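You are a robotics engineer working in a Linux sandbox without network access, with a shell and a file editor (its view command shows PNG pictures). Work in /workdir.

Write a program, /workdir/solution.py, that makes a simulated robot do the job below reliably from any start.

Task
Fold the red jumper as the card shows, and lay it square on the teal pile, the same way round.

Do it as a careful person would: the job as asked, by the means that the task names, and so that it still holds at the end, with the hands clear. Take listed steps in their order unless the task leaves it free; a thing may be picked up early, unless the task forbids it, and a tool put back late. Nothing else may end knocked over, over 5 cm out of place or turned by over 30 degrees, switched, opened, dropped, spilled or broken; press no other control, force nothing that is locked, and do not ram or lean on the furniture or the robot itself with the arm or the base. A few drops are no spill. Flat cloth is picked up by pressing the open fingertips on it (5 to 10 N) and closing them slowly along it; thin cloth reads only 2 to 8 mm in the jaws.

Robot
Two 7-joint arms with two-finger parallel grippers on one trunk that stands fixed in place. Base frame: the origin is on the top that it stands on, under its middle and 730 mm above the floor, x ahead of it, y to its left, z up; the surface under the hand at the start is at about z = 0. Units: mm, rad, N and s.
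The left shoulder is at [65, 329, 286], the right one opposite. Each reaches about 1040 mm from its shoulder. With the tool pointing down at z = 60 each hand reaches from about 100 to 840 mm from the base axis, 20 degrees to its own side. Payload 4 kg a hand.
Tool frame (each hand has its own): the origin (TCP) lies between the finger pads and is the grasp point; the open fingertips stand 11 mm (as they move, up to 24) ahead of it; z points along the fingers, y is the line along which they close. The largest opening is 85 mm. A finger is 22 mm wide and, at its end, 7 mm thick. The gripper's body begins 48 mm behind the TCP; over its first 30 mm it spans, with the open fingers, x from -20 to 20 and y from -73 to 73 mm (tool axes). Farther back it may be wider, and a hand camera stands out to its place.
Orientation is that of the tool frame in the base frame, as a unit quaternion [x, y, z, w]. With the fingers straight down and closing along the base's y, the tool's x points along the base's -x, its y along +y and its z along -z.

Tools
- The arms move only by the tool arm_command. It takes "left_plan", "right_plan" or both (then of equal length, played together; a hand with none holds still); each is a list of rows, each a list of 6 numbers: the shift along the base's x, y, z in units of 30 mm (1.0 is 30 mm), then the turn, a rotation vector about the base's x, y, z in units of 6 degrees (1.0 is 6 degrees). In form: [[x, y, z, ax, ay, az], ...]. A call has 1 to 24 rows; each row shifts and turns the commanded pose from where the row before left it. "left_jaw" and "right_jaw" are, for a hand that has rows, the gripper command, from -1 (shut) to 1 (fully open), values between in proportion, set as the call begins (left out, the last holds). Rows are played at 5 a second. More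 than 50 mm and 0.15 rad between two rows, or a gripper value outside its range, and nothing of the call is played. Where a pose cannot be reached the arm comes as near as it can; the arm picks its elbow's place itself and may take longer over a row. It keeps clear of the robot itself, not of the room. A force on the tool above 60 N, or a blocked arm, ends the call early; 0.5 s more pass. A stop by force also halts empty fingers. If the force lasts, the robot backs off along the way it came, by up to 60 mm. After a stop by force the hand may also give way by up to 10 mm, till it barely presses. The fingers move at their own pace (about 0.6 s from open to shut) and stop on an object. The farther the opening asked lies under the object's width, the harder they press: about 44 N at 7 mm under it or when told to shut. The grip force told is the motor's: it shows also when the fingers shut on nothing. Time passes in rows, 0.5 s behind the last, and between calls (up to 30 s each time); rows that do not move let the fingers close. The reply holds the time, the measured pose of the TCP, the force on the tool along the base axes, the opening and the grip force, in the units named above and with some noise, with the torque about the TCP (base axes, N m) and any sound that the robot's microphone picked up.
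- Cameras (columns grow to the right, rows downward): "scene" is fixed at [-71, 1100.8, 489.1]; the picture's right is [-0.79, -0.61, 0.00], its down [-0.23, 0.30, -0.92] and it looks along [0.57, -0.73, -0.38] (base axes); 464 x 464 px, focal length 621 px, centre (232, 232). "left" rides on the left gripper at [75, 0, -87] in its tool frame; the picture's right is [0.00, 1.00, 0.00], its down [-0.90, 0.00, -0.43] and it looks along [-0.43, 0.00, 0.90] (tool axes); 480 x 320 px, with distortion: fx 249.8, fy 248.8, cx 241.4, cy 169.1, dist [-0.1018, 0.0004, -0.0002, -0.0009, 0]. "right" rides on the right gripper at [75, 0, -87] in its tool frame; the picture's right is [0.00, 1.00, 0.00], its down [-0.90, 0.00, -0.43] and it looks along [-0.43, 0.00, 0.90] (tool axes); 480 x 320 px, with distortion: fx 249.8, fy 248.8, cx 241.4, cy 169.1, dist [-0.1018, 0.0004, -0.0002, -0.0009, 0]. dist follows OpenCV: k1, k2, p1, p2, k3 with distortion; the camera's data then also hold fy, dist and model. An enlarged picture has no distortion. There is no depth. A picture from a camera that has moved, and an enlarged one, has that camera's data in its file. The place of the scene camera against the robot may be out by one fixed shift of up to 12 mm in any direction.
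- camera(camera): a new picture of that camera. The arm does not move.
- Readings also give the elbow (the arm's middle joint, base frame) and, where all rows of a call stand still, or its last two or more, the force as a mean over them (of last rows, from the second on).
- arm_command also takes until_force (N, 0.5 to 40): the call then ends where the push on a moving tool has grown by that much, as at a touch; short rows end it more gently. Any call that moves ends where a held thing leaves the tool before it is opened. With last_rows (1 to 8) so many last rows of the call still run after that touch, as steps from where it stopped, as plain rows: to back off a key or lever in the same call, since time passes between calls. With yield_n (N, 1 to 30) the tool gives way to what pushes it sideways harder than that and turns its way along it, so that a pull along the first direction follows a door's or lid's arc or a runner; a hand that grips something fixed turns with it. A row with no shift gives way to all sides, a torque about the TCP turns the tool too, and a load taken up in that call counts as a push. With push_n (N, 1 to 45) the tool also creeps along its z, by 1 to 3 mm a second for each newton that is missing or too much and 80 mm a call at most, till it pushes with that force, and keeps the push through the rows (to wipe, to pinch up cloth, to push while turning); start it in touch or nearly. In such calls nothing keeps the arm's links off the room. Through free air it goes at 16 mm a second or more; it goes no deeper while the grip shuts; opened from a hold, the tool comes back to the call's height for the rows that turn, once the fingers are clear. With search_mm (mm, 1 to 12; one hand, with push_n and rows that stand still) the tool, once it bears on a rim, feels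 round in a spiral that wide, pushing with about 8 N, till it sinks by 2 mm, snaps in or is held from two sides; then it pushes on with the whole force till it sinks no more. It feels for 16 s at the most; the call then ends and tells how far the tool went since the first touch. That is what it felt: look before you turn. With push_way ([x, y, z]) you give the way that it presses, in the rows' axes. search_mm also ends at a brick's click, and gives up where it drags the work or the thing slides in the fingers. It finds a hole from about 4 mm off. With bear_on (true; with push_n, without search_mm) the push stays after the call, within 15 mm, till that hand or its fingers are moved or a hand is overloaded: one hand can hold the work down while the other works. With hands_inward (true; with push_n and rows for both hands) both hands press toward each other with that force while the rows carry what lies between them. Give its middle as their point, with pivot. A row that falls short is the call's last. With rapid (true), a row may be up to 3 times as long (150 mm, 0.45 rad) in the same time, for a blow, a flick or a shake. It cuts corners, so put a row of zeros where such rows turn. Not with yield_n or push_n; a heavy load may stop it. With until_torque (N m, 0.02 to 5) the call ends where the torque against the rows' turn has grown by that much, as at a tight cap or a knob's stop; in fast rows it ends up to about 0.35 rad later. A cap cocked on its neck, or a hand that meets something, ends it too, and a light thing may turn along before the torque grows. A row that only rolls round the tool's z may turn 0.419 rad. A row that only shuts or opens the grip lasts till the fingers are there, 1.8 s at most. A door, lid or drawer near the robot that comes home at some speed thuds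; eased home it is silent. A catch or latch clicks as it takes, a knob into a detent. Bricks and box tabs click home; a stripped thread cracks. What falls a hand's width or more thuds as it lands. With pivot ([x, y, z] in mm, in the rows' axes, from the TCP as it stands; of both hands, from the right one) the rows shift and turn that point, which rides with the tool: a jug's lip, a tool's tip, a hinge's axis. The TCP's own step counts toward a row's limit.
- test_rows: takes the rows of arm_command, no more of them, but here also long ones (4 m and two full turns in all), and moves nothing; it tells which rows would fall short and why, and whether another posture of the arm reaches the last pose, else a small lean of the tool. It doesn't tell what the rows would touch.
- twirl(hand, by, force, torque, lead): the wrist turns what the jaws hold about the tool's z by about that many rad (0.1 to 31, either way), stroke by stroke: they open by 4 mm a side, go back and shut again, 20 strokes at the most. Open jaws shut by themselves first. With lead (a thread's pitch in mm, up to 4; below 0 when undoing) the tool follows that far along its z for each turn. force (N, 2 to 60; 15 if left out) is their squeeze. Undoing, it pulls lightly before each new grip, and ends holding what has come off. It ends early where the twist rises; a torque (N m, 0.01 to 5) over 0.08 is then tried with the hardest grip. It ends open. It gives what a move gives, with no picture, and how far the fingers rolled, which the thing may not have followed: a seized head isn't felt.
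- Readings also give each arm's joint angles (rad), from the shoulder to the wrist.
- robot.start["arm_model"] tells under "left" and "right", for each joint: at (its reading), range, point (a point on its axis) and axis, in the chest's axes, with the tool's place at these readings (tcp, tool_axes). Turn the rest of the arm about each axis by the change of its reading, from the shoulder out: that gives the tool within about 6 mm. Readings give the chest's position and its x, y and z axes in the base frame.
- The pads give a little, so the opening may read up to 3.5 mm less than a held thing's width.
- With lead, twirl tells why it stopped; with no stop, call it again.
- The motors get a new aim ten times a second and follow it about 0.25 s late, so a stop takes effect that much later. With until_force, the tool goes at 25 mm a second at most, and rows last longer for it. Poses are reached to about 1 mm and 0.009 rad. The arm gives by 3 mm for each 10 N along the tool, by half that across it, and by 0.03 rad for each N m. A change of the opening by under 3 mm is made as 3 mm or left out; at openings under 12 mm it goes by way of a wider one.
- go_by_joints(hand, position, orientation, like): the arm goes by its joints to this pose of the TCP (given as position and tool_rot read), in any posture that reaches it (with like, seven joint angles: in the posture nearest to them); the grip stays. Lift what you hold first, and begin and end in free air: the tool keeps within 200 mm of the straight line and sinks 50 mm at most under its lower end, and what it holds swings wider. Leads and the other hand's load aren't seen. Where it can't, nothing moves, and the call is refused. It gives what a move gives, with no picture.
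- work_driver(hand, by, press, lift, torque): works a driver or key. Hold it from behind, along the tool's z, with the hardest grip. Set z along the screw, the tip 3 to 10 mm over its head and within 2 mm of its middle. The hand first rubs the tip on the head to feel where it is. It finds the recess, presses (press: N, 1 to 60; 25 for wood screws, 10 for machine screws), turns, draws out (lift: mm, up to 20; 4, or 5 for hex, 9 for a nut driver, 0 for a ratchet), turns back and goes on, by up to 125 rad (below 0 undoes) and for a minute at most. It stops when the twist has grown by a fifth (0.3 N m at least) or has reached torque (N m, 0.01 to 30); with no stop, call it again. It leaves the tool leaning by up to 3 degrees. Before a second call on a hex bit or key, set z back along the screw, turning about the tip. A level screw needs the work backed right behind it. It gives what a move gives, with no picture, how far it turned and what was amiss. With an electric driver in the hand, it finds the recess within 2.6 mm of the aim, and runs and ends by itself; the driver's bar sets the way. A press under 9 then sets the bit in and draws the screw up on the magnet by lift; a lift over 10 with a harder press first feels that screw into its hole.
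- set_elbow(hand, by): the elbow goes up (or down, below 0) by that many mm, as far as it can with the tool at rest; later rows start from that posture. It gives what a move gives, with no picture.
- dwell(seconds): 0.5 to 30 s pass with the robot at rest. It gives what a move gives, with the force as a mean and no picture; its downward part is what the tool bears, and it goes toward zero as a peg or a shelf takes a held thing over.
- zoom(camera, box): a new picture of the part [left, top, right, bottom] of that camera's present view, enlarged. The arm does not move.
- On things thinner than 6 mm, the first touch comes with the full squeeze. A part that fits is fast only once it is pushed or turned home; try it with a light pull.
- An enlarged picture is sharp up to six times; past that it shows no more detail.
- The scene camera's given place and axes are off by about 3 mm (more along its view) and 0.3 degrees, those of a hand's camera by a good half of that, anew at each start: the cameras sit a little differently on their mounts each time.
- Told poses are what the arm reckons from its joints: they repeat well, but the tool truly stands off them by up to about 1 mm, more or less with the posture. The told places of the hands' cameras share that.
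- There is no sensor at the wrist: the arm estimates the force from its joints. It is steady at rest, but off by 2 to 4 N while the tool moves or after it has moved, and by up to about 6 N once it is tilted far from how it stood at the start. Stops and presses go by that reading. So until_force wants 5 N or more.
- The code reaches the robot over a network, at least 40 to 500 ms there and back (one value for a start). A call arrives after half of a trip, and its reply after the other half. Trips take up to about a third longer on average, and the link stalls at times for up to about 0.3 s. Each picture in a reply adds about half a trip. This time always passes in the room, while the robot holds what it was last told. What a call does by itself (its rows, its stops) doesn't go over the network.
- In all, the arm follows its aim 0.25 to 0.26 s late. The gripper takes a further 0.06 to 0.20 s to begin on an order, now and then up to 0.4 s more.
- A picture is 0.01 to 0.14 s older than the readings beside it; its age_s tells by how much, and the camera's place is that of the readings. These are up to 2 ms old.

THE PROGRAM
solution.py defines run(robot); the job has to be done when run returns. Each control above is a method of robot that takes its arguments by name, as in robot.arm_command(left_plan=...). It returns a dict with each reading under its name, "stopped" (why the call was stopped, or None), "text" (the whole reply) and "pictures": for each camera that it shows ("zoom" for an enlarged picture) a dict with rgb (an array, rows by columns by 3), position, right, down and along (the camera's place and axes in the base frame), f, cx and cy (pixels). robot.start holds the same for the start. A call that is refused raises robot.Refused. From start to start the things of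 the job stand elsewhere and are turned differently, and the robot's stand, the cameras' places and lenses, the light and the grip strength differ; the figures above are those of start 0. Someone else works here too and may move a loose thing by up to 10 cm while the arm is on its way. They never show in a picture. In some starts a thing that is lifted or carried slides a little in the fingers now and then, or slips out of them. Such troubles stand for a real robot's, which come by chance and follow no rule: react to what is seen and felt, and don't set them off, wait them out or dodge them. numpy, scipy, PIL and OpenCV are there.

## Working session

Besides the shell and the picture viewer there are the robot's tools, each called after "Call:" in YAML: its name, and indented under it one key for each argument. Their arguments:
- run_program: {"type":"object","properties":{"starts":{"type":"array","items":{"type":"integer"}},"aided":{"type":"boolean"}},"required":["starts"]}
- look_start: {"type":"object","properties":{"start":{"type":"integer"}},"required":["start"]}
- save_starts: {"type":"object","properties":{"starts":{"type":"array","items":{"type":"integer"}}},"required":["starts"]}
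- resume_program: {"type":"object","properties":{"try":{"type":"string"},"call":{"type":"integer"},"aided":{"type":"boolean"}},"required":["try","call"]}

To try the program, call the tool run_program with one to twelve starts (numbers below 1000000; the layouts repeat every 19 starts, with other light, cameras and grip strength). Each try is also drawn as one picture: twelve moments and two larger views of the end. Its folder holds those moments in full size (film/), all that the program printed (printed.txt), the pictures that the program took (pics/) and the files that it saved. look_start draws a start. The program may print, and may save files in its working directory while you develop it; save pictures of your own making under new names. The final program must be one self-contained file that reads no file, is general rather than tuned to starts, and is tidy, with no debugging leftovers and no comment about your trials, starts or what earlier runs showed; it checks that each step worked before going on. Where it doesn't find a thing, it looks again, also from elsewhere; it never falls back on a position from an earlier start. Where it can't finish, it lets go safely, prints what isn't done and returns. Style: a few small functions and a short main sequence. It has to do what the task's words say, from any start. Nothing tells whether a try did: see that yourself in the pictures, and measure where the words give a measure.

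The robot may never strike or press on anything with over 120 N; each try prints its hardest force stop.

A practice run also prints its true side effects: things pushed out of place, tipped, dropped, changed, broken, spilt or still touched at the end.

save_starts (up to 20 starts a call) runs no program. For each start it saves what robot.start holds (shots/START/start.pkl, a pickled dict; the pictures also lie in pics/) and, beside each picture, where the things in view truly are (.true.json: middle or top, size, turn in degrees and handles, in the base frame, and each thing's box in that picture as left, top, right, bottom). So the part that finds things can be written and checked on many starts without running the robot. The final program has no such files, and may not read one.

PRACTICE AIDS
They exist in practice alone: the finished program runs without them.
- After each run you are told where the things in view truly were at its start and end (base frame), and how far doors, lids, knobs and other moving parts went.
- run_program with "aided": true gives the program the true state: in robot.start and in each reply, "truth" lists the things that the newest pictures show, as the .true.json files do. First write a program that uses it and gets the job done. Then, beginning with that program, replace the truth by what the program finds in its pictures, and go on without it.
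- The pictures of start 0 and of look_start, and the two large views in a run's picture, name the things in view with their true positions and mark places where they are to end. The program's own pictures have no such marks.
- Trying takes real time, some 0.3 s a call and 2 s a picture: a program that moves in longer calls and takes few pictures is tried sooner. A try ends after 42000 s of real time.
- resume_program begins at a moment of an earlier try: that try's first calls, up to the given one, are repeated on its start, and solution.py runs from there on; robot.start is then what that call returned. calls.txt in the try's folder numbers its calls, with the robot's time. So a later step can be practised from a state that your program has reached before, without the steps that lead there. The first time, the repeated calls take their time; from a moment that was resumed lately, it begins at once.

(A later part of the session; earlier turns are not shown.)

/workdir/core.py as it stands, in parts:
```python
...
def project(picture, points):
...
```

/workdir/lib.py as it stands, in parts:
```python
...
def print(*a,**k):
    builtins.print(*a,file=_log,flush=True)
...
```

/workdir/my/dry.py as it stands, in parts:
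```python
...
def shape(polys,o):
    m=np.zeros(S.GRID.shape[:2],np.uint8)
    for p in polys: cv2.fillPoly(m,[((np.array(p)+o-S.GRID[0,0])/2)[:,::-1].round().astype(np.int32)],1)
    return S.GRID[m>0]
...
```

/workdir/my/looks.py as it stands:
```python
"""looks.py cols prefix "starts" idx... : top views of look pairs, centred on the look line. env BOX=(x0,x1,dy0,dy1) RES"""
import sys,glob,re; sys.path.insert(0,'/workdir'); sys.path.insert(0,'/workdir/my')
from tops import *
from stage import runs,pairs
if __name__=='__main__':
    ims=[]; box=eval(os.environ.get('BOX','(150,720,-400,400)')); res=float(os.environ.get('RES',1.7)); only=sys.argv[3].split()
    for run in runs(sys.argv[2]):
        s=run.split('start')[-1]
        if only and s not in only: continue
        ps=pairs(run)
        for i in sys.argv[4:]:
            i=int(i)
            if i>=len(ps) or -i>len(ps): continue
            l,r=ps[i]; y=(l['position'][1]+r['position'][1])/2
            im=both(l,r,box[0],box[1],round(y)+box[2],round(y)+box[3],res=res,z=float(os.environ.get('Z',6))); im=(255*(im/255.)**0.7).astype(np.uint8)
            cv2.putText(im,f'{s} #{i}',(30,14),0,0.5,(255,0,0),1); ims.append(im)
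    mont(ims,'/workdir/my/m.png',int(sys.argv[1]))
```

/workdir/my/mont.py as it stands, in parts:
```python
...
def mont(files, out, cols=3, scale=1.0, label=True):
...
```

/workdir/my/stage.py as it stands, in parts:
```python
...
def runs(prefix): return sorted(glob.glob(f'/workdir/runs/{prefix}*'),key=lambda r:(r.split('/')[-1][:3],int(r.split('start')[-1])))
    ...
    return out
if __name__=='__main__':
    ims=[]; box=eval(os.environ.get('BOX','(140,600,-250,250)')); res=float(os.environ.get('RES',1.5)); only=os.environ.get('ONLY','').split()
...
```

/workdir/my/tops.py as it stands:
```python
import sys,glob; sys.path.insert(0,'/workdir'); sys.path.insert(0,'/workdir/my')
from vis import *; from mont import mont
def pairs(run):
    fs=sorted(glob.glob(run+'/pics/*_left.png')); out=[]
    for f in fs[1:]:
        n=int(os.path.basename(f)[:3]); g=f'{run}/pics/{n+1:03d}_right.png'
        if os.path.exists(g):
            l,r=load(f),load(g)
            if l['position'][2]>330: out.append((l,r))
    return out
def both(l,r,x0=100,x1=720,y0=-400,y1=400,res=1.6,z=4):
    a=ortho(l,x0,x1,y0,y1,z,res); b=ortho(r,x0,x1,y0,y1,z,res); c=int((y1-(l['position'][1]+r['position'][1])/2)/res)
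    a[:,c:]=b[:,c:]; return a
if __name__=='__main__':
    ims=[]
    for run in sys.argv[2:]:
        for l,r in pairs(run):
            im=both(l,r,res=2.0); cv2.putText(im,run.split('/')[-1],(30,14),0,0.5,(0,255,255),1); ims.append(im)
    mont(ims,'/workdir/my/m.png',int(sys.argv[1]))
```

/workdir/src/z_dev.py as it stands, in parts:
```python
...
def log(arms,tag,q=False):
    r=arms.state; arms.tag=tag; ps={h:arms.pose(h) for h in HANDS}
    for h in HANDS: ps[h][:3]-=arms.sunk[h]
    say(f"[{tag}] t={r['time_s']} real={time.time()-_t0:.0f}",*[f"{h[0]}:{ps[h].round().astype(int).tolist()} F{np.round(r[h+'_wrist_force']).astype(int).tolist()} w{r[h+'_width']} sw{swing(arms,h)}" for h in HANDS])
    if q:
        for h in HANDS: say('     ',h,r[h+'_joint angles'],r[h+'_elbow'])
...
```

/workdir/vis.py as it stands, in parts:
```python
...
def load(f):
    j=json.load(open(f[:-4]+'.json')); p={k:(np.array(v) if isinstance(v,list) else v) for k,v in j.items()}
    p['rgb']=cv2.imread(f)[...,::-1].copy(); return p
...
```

```bash
cd /workdir && python3 my/looks.py 4 017 "" 1; ls -d runs/017*; grep -n "" runs/020_start382/log.txt | sed -n 8,22p | cut -c1-220; for s in 380 381 382 383 385 386 388 389 392 393 394 395; do echo == $s; grep -A4 "    hem " runs/020_start$s/log.txt | head -4| cut -c1-190; done
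```

```text
runs/017_start112
runs/017_start131
runs/017_start150
runs/017_start169
runs/017_start17
runs/017_start188
runs/017_start207
runs/017_start226
runs/017_start36
runs/017_start55
runs/017_start74
runs/017_start93
8:[drawn] t=66.8 real=1008 l:[410, 180, 12, 70, 0, 0] F[0, 0, 0] w2.3 sw-12 r:[411, -453, 12, 110, 0, 0] F[1, 0, 3] w4.3 sw2
9:[look] t=76.5 real=1120 l:[329, -7, 379, 87, 0, 6] F[-1, 0, -1] w40.0 sw-16 r:[330, -267, 380, -90, 0, -6] F[0, 2, -1] w40.3 sw6
10:    truth centre=[340, -186, 8] own_corners=[[394, 185, 15], [413, -431, 4], [309, -351, 1], [309, -48, 1]] neck=[303, -209, 2] top_z=30 0.61
11:    hem {'left': array([194., -82.]), 'right': array([ 198., -294.])} 386.7
12:[down] t=86.9 real=1141 l:[195, -82, 4, 66, 3, -12] F[-2, 2, 0] w36.0 sw2 r:[199, -294, 8, -92, -10, -22] F[2, 2, 2] w36.8 sw2
13:[shut] t=88.1 real=1162 l:[194, -82, 4, 66, 2, -13] F[0, 2, 1] w2.0 sw4 r:[199, -293, 6, -92, -10, -23] F[2, 3, 0] w0.0 sw2
14:[flipped] t=92.8 real=1227 l:[583, -83, 8, 90, -7, 0] F[0, -2, 0] w2.0 sw0 r:[583, -294, 9, -90, -7, 0] F[1, -1, -2] w0.0 sw14
15:[look] t=100.6 real=1267 l:[332, -8, 380, 87, 0, 6] F[-2, 1, -1] w40.0 sw0 r:[331, -267, 380, -90, 0, -6] F[0, 1, -1] w40.0 sw-2
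16:    truth centre=[399, -170, 7] own_corners=[[396, 182, 15], [422, -425, 3], [296, -331, 1], [309, -47, 1]] neck=[291, -199, 6] top_z=33 0.64
17:    frame [ 236.3 -259.1] 33.599076668829774 30:-30/-277 55:-5/-282 100:45/-135 160:114/-115 220:180/-100 280:210/-83 340:248/-64 ends -10 406
18:[down] t=107.8 real=1272 l:[209, -105, 1, 34, 3, -5] F[-1, 0, 3] w36.0 sw4 r:[331, -589, 220, -45, 0, 0] F[-1, 2, 0] w40.0 sw2
19:[shut] t=109.1 real=1272 l:[219, -121, 0, 34, 3, -5] F[-1, 1, 1] w0.0 sw6 r:[331, -589, 220, -45, 0, 0] F[-1, 2, 0] w40.0 sw2
20:[laid] t=111.5 real=1274 l:[262, -185, 17, 33, -8, 24] F[-1, 1, 2] w0.0 sw6 r:[331, -589, 220, -45, 0, 0] F[-1, 2, 0] w40.0 sw2
21:[down] t=120.1 real=1282 l:[445, 38, 1, 34, 3, -5] F[0, 1, 4] w36.0 sw4 r:[331, -589, 220, -45, 0, 0] F[-1, 3, 0] w40.0 sw2
22:[shut] t=121.4 real=1283 l:[455, 23, 0, 34, 3, -5] F[0, 3, 2] w0.0 sw4 r:[331, -589, 220, -45, 0, 0] F[-1, 3, 0] w40.0 sw2
== 380
    hem {'left': array([154.,  76.]), 'right': array([ 156., -134.])} 350.7
[down] t=75.0 real=959 l:[154, 76, 1, 68, 0, -1] F[1, -1, 4] w36.0 sw0 r:[156, -133, 2, -74, 2, -7] F[0, 2, 7] w36.4 sw-2
[shut] t=76.5 real=1025 l:[155, 75, 2, 68, 0, -1] F[1, 0, 4] w2.9 sw0 r:[157, -132, 3, -74, 2, -7] F[2, 2, 8] w3.1 sw-2
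[flipped] t=79.8 real=1125 l:[553, 76, 9, 90, -10, 0] F[-2, 1, 1] w2.9 sw-8 r:[551, -134, 8, -90, -10, 0] F[-1, 2, 1] w2.9 sw-6
== 381
    hem {'left': array([250., 118.]), 'right': array([240., -94.])} 442.7
[down] t=70.0 real=1064 l:[251, 117, 1, 90, 0, 0] F[0, 0, 6] w36.0 sw-2 r:[241, -94, 1, -86, 0, 0] F[0, 1, 5] w36.4 sw2
[shut] t=71.6 real=1128 l:[251, 116, 2, 90, 0, 0] F[1, -1, 5] w5.6 sw-2 r:[241, -94, 2, -85, 0, 0] F[1, 0, 5] w2.4 sw2
[flipped] t=75.0 real=1192 l:[645, 118, 8, 90, -6, 0] F[0, 0, -2] w3.6 sw-8 r:[646, -95, 8, -90, -6, 0] F[0, 0, 1] w2.4 sw4
== 382
    hem {'left': array([194., -82.]), 'right': array([ 198., -294.])} 386.7
[down] t=86.9 real=1141 l:[195, -82, 4, 66, 3, -12] F[-2, 2, 0] w36.0 sw2 r:[199, -294, 8, -92, -10, -22] F[2, 2, 2] w36.8 sw2
[shut] t=88.1 real=1162 l:[194, -82, 4, 66, 2, -13] F[0, 2, 1] w2.0 sw4 r:[199, -293, 6, -92, -10, -23] F[2, 3, 0] w0.0 sw2
[flipped] t=92.8 real=1227 l:[583, -83, 8, 90, -7, 0] F[0, -2, 0] w2.0 sw0 r:[583, -294, 9, -90, -7, 0] F[1, -1, -2] w0.0 sw14
== 383
    hem {'left': array([228.,  10.]), 'right': array([ 232., -184.])} 420.7
[down] t=78.4 real=971 l:[229, 9, 0, 76, 0, -3] F[1, -1, 5] w36.4 sw4 r:[233, -184, 2, -90, -1, -5] F[-2, -1, 7] w36.8 sw0
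[shut] t=79.9 real=1033 l:[229, 9, 2, 75, 0, -3] F[2, -2, 4] w2.8 sw4 r:[234, -184, 3, -90, -1, -6] F[-1, 0, 4] w5.2 sw0
[flipped] t=83.3 real=1130 l:[617, 10, 7, 90, -10, 0] F[1, -1, -2] w2.8 sw6 r:[617, -185, 8, -90, -10, 0] F[0, 0, 0] w5.2 sw8
== 385
    hem {'left': array([226., -62.]), 'right': array([ 202., -266.])} 412.7
[down] t=83.9 real=1139 l:[226, -63, 3, 71, -5, -17] F[1, 0, 3] w36.5 sw12 r:[202, -265, 6, -91, -5, -22] F[1, -2, 5] w36.9 sw-4
[shut] t=85.2 real=1159 l:[227, -63, 4, 71, -5, -17] F[2, -1, 4] w1.9 sw12 r:[202, -266, 6, -91, -5, -22] F[1, -1, 4] w1.9 sw-4
[flipped] t=89.1 real=1211 l:[598, -61, 7, 90, -5, 0] F[2, -2, 1] w1.9 sw-6 r:[598, -266, 8, -90, -4, 0] F[-1, -1, 1] w1.9 sw4
== 386
    hem {'left': array([ 276., -100.]), 'right': array([ 262., -306.])} 460.7
[down] t=81.6 real=1171 l:[276, -100, 2, 75, -2, -12] F[1, -2, -2] w36.0 sw6 r:[262, -307, 5, -90, -3, -17] F[0, 0, 5] w36.8 sw-2
[shut] t=82.9 real=1188 l:[276, -100, 4, 75, -2, -12] F[1, -1, -1] w4.8 sw6 r:[263, -306, 5, -91, -3, -18] F[0, 0, 3] w2.4 sw-2
[flipped] t=87.4 real=1242 l:[657, -100, 9, 90, 0, -5] F[1, 0, -2] w3.6 sw2 r:[658, -307, 8, -90, -5, 0] F[1, -1, 0] w2.4 sw18
== 388
    hem {'left': array([198.,  40.]), 'right': array([ 196., -168.])} 388.7
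[down] t=80.3 real=1012 l:[198, 40, 1, 73, 0, -2] F[0, 1, 4] w36.5 sw4 r:[197, -168, 2, -88, 0, -8] F[0, 2, 7] w36.5 sw0
[shut] t=81.3 real=1050 l:[199, 39, 2, 73, 0, -3] F[0, 0, 4] w2.9 sw4 r:[197, -167, 4, -88, 0, -8] F[1, 1, 7] w3.1 sw0
[flipped] t=84.5 real=1140 l:[586, 40, 8, 90, -10, 0] F[-1, 0, 0] w2.9 sw6 r:[587, -167, 9, -90, -10, 0] F[0, 2, 0] w3.1 sw2
== 389
    hem {'left': array([230., 186.]), 'right': array([226., -30.])} 414.7
[down] t=75.8 real=1040 l:[231, 185, 2, 90, 0, 7] F[0, 0, 5] w36.3 sw-2 r:[227, -29, 1, -77, 0, 0] F[1, -3, 7] w35.9 sw2
[shut] t=77.0 real=1095 l:[231, 185, 3, 90, 0, 7] F[1, 0, 6] w2.7 sw-2 r:[227, -29, 2, -77, 0, 0] F[3, -2, 5] w3.5 sw2
[flipped] t=80.5 real=1188 l:[607, 186, 7, 90, -10, 0] F[1, -1, 1] w2.7 sw0 r:[606, -31, 8, -90, -10, 0] F[2, -1, 2] w2.7 sw4
== 392
    hem {'left': array([190.,  -2.]), 'right': array([ 186., -198.])} 374.7
[down] t=77.7 real=1018 l:[190, -2, 2, 69, 0, -10] F[2, 1, 1] w36.0 sw6 r:[187, -197, 4, -91, -3, -13] F[0, -1, 4] w36.0 sw-2
[shut] t=78.7 real=1059 l:[191, -2, 4, 69, 0, -9] F[2, 2, 0] w6.3 sw4 r:[187, -197, 4, -91, -3, -13] F[1, 0, 8] w3.6 sw-2
[flipped] t=82.0 real=1146 l:[567, -2, 8, 90, -10, 0] F[1, 2, 1] w3.9 sw0 r:[568, -198, 9, -90, -10, 0] F[0, 0, 2] w3.6 sw-2
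== 393
    hem {'left': array([276., 148.]), 'right': array([256., -66.])} 462.7
[down] t=75.8 real=1151 l:[277, 148, 1, 90, 0, 0] F[-1, 2, 9] w36.7 sw0 r:[257, -66, 1, -84, 0, 0] F[0, 0, 7] w36.4 sw2
[shut] t=76.9 real=1168 l:[278, 147, 3, 90, 0, 0] F[0, 1, 7] w3.6 sw0 r:[258, -65, 2, -85, 0, 0] F[1, 1, 6] w2.5 sw2
[flipped] t=80.4 real=1217 l:[654, 149, 8, 90, -4, 0] F[0, 0, 3] w3.6 sw-6 r:[654, -67, 7, -90, -4, 0] F[1, -1, -1] w2.5 sw4
== 394
    hem {'left': array([218., 132.]), 'right': array([226., -76.])} 420.7
[down] t=68.3 real=1102 l:[218, 132, 1, 86, 0, 0] F[-2, -2, 5] w36.3 sw0 r:[226, -75, 1, -81, 0, 0] F[1, 0, 5] w36.3 sw0
[shut] t=69.3 real=1140 l:[219, 131, 2, 87, 0, 0] F[1, -2, 1] w3.6 sw0 r:[227, -75, 2, -81, 0, 0] F[2, 2, 5] w3.1 sw0
[flipped] t=72.6 real=1200 l:[605, 132, 9, 90, -4, 0] F[0, 1, -3] w3.6 sw-4 r:[605, -76, 8, -90, -4, 0] F[1, 2, 2] w3.1 sw-8
== 395
    hem {'left': array([228.,  44.]), 'right': array([ 224., -156.])} 416.7
[down] t=79.9 real=1092 l:[228, 44, 1, 78, 0, 0] F[-3, -1, 5] w36.9 sw4 r:[224, -156, 1, -90, 0, -3] F[1, -1, 4] w36.5 sw-2
[shut] t=80.9 real=1133 l:[229, 43, 2, 78, 0, 0] F[0, 0, 4] w2.5 sw4 r:[225, -155, 2, -90, 0, -3] F[2, -2, 5] w2.5 sw-2
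[flipped] t=84.3 real=1193 l:[613, 45, 8, 90, -10, 0] F[-3, 0, -1] w2.5 sw6 r:[613, -156, 8, -90, -10, 0] F[0, -2, 0] w2.1 sw-8
```

View /workdir/my/m.png

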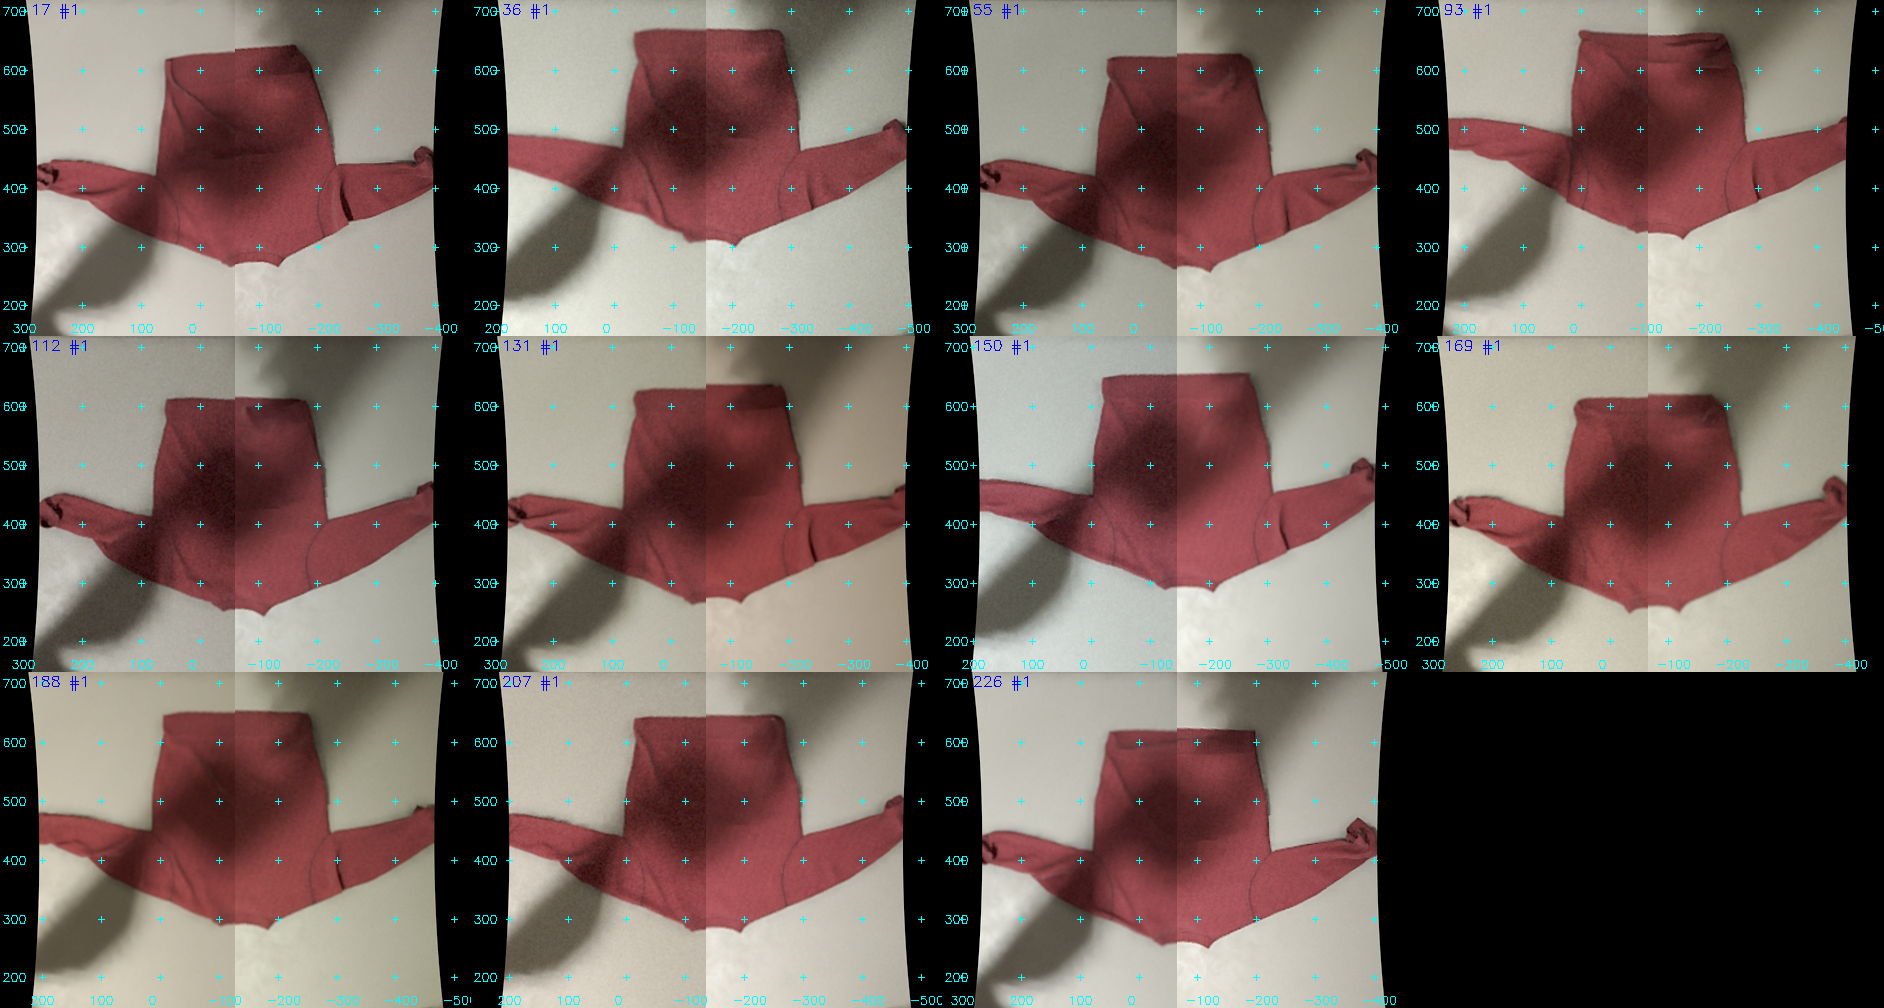

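```bash
cd /workdir && cat > my/final.py <<'EOF'
"""final.py cols prefix "starts" : end views in the pile's frame (top view + oblique)"""
import sys,glob,re; sys.path.insert(0,'/workdir'); sys.path.insert(0,'/workdir/my')
from tops import *
from stage import runs
def rect(p,o,a,half=135,res=0.8,z=76):
    u=np.array([np.cos(np.radians(a)),np.sin(np.radians(a))]); v=np.array([-u[1],u[0]])
    s=np.arange(half,-half,-res); xy=np.array(o)+s[:,None,None]*u+s[None,:,None]*v
    uv=project(p,np.dstack([xy,np.full(xy.shape[:2],float(z))])).astype(np.float32)
    im=cv2.remap(p['rgb'],uv[...,0],uv[...,1],cv2.INTER_CUBIC)[...,::-1].copy()
    im=(255*(im/255.)**0.65).astype(np.uint8)
    c=half/res; r=92/res; cv2.rectangle(im,(int(c-r),int(c-r)),(int(c+r),int(c+r)),(0,255,255),1); return im
if __name__=='__main__':
    ims=[]; only=sys.argv[3].split()
    for run in runs(sys.argv[2]):
        s=run.split('start')[-1]
        if only and s not in only: continue
        m=re.findall(r'RESULT.* pile (\S+) (\S+) (\S+)',open(run+'/log.txt').read())
        if not m: continue
        x,y,a=map(float,m[-1]); fs=sorted(glob.glob(run+'/pics/*_left.png'))
        im=rect(load(fs[-2]),(x,y),a); cv2.putText(im,s,(4,14),0,0.5,(255,0,0),1); H=im.shape[0]
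        ob=cv2.imread(fs[-1])[:300,70:410]; ob=(255*(ob/255.)**0.65).astype(np.uint8); ob=cv2.resize(ob,(H,H))
        ims.append(np.hstack([im,ob]))
    mont(ims,'/workdir/my/m.png',int(sys.argv[1]))
EOF
python3 my/final.py 3 020 ""
```

```text
(no output)
```

View /workdir/my/m.png

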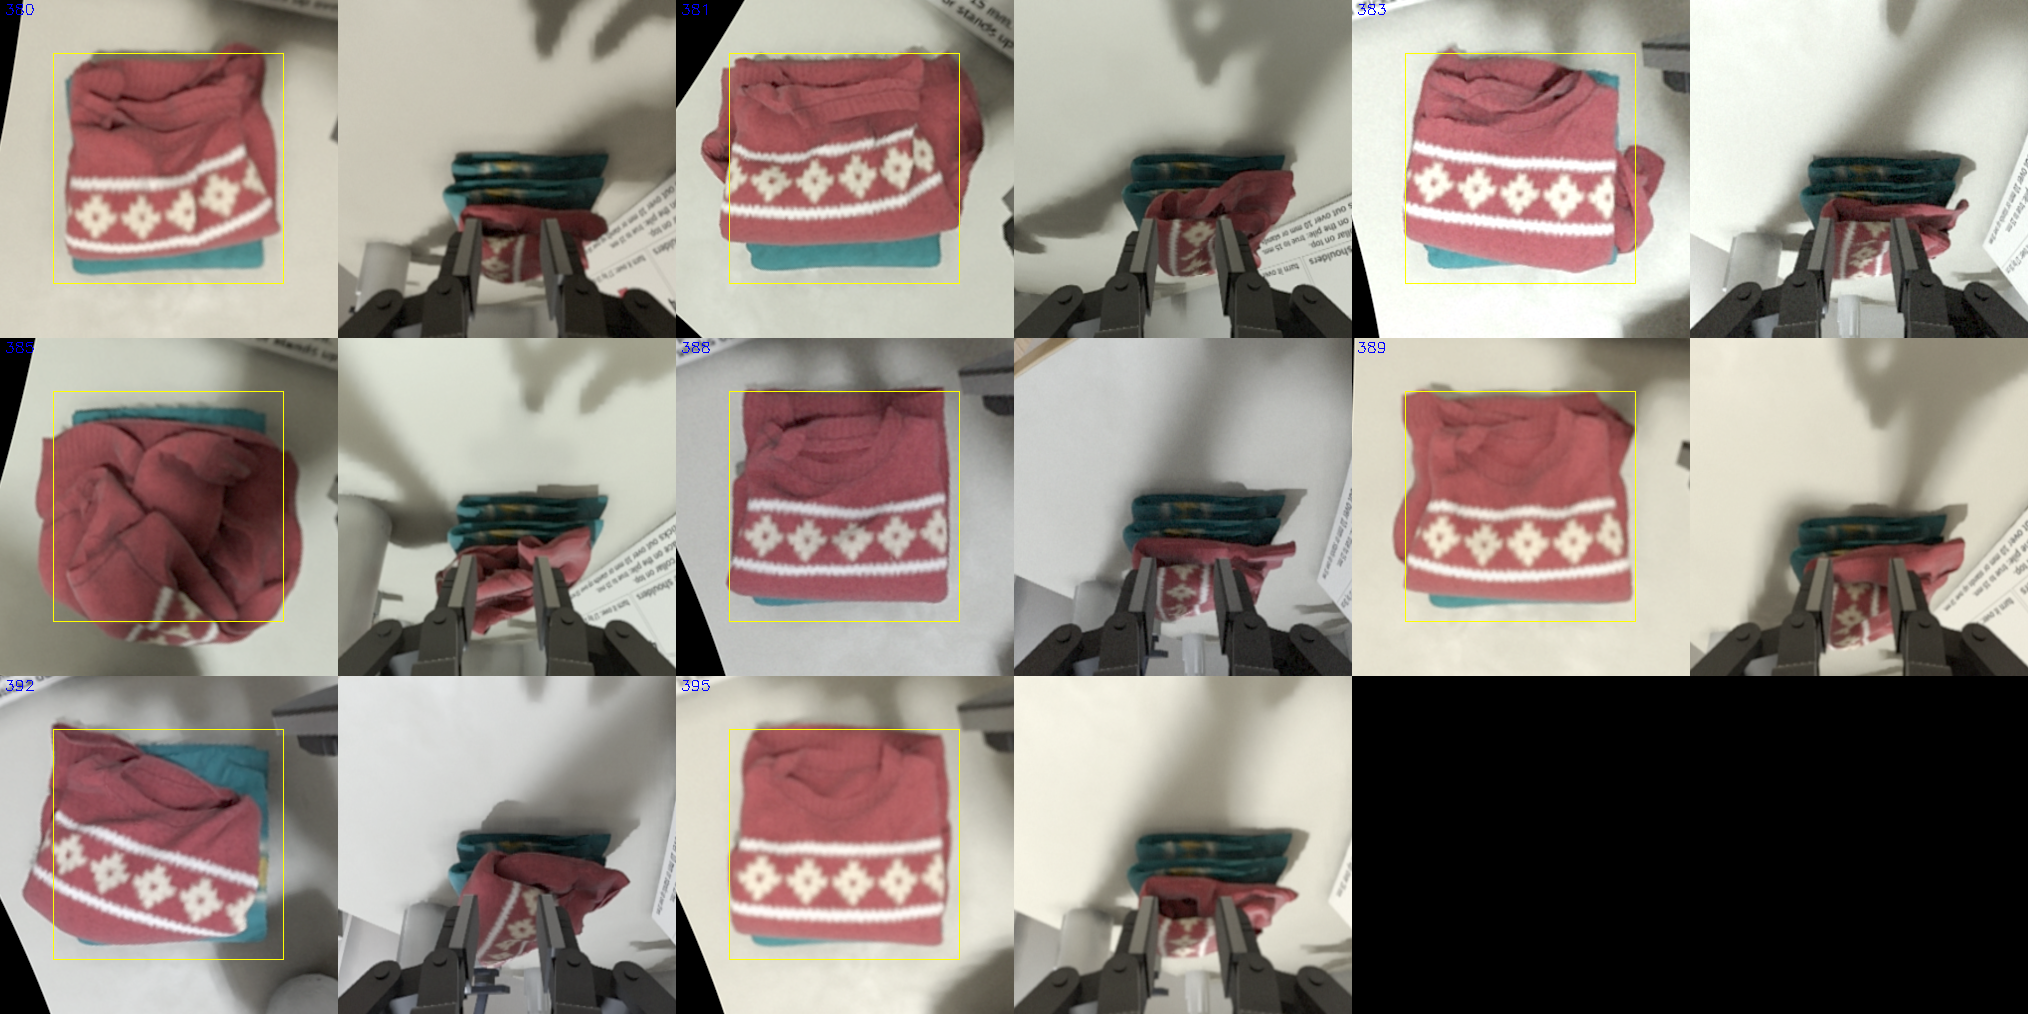

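```bash
cd /workdir && BOX="(180,700,-330,330)" RES=1.65 python3 my/looks.py 5 020 "380 381 383 388 389 392 395" 2 3 4 5 6; cp my/m.png my/m1.png; python3 -c "
import cv2; im=cv2.imread('/workdir/my/m1.png'); print(im.shape); h=im.shape[0]//7; cv2.imwrite('/workdir/my/m1.png',im[:4*h]); cv2.imwrite('/workdir/my/m2.png',im[4*h:])"
```

```text
(2212, 2000, 3)
```

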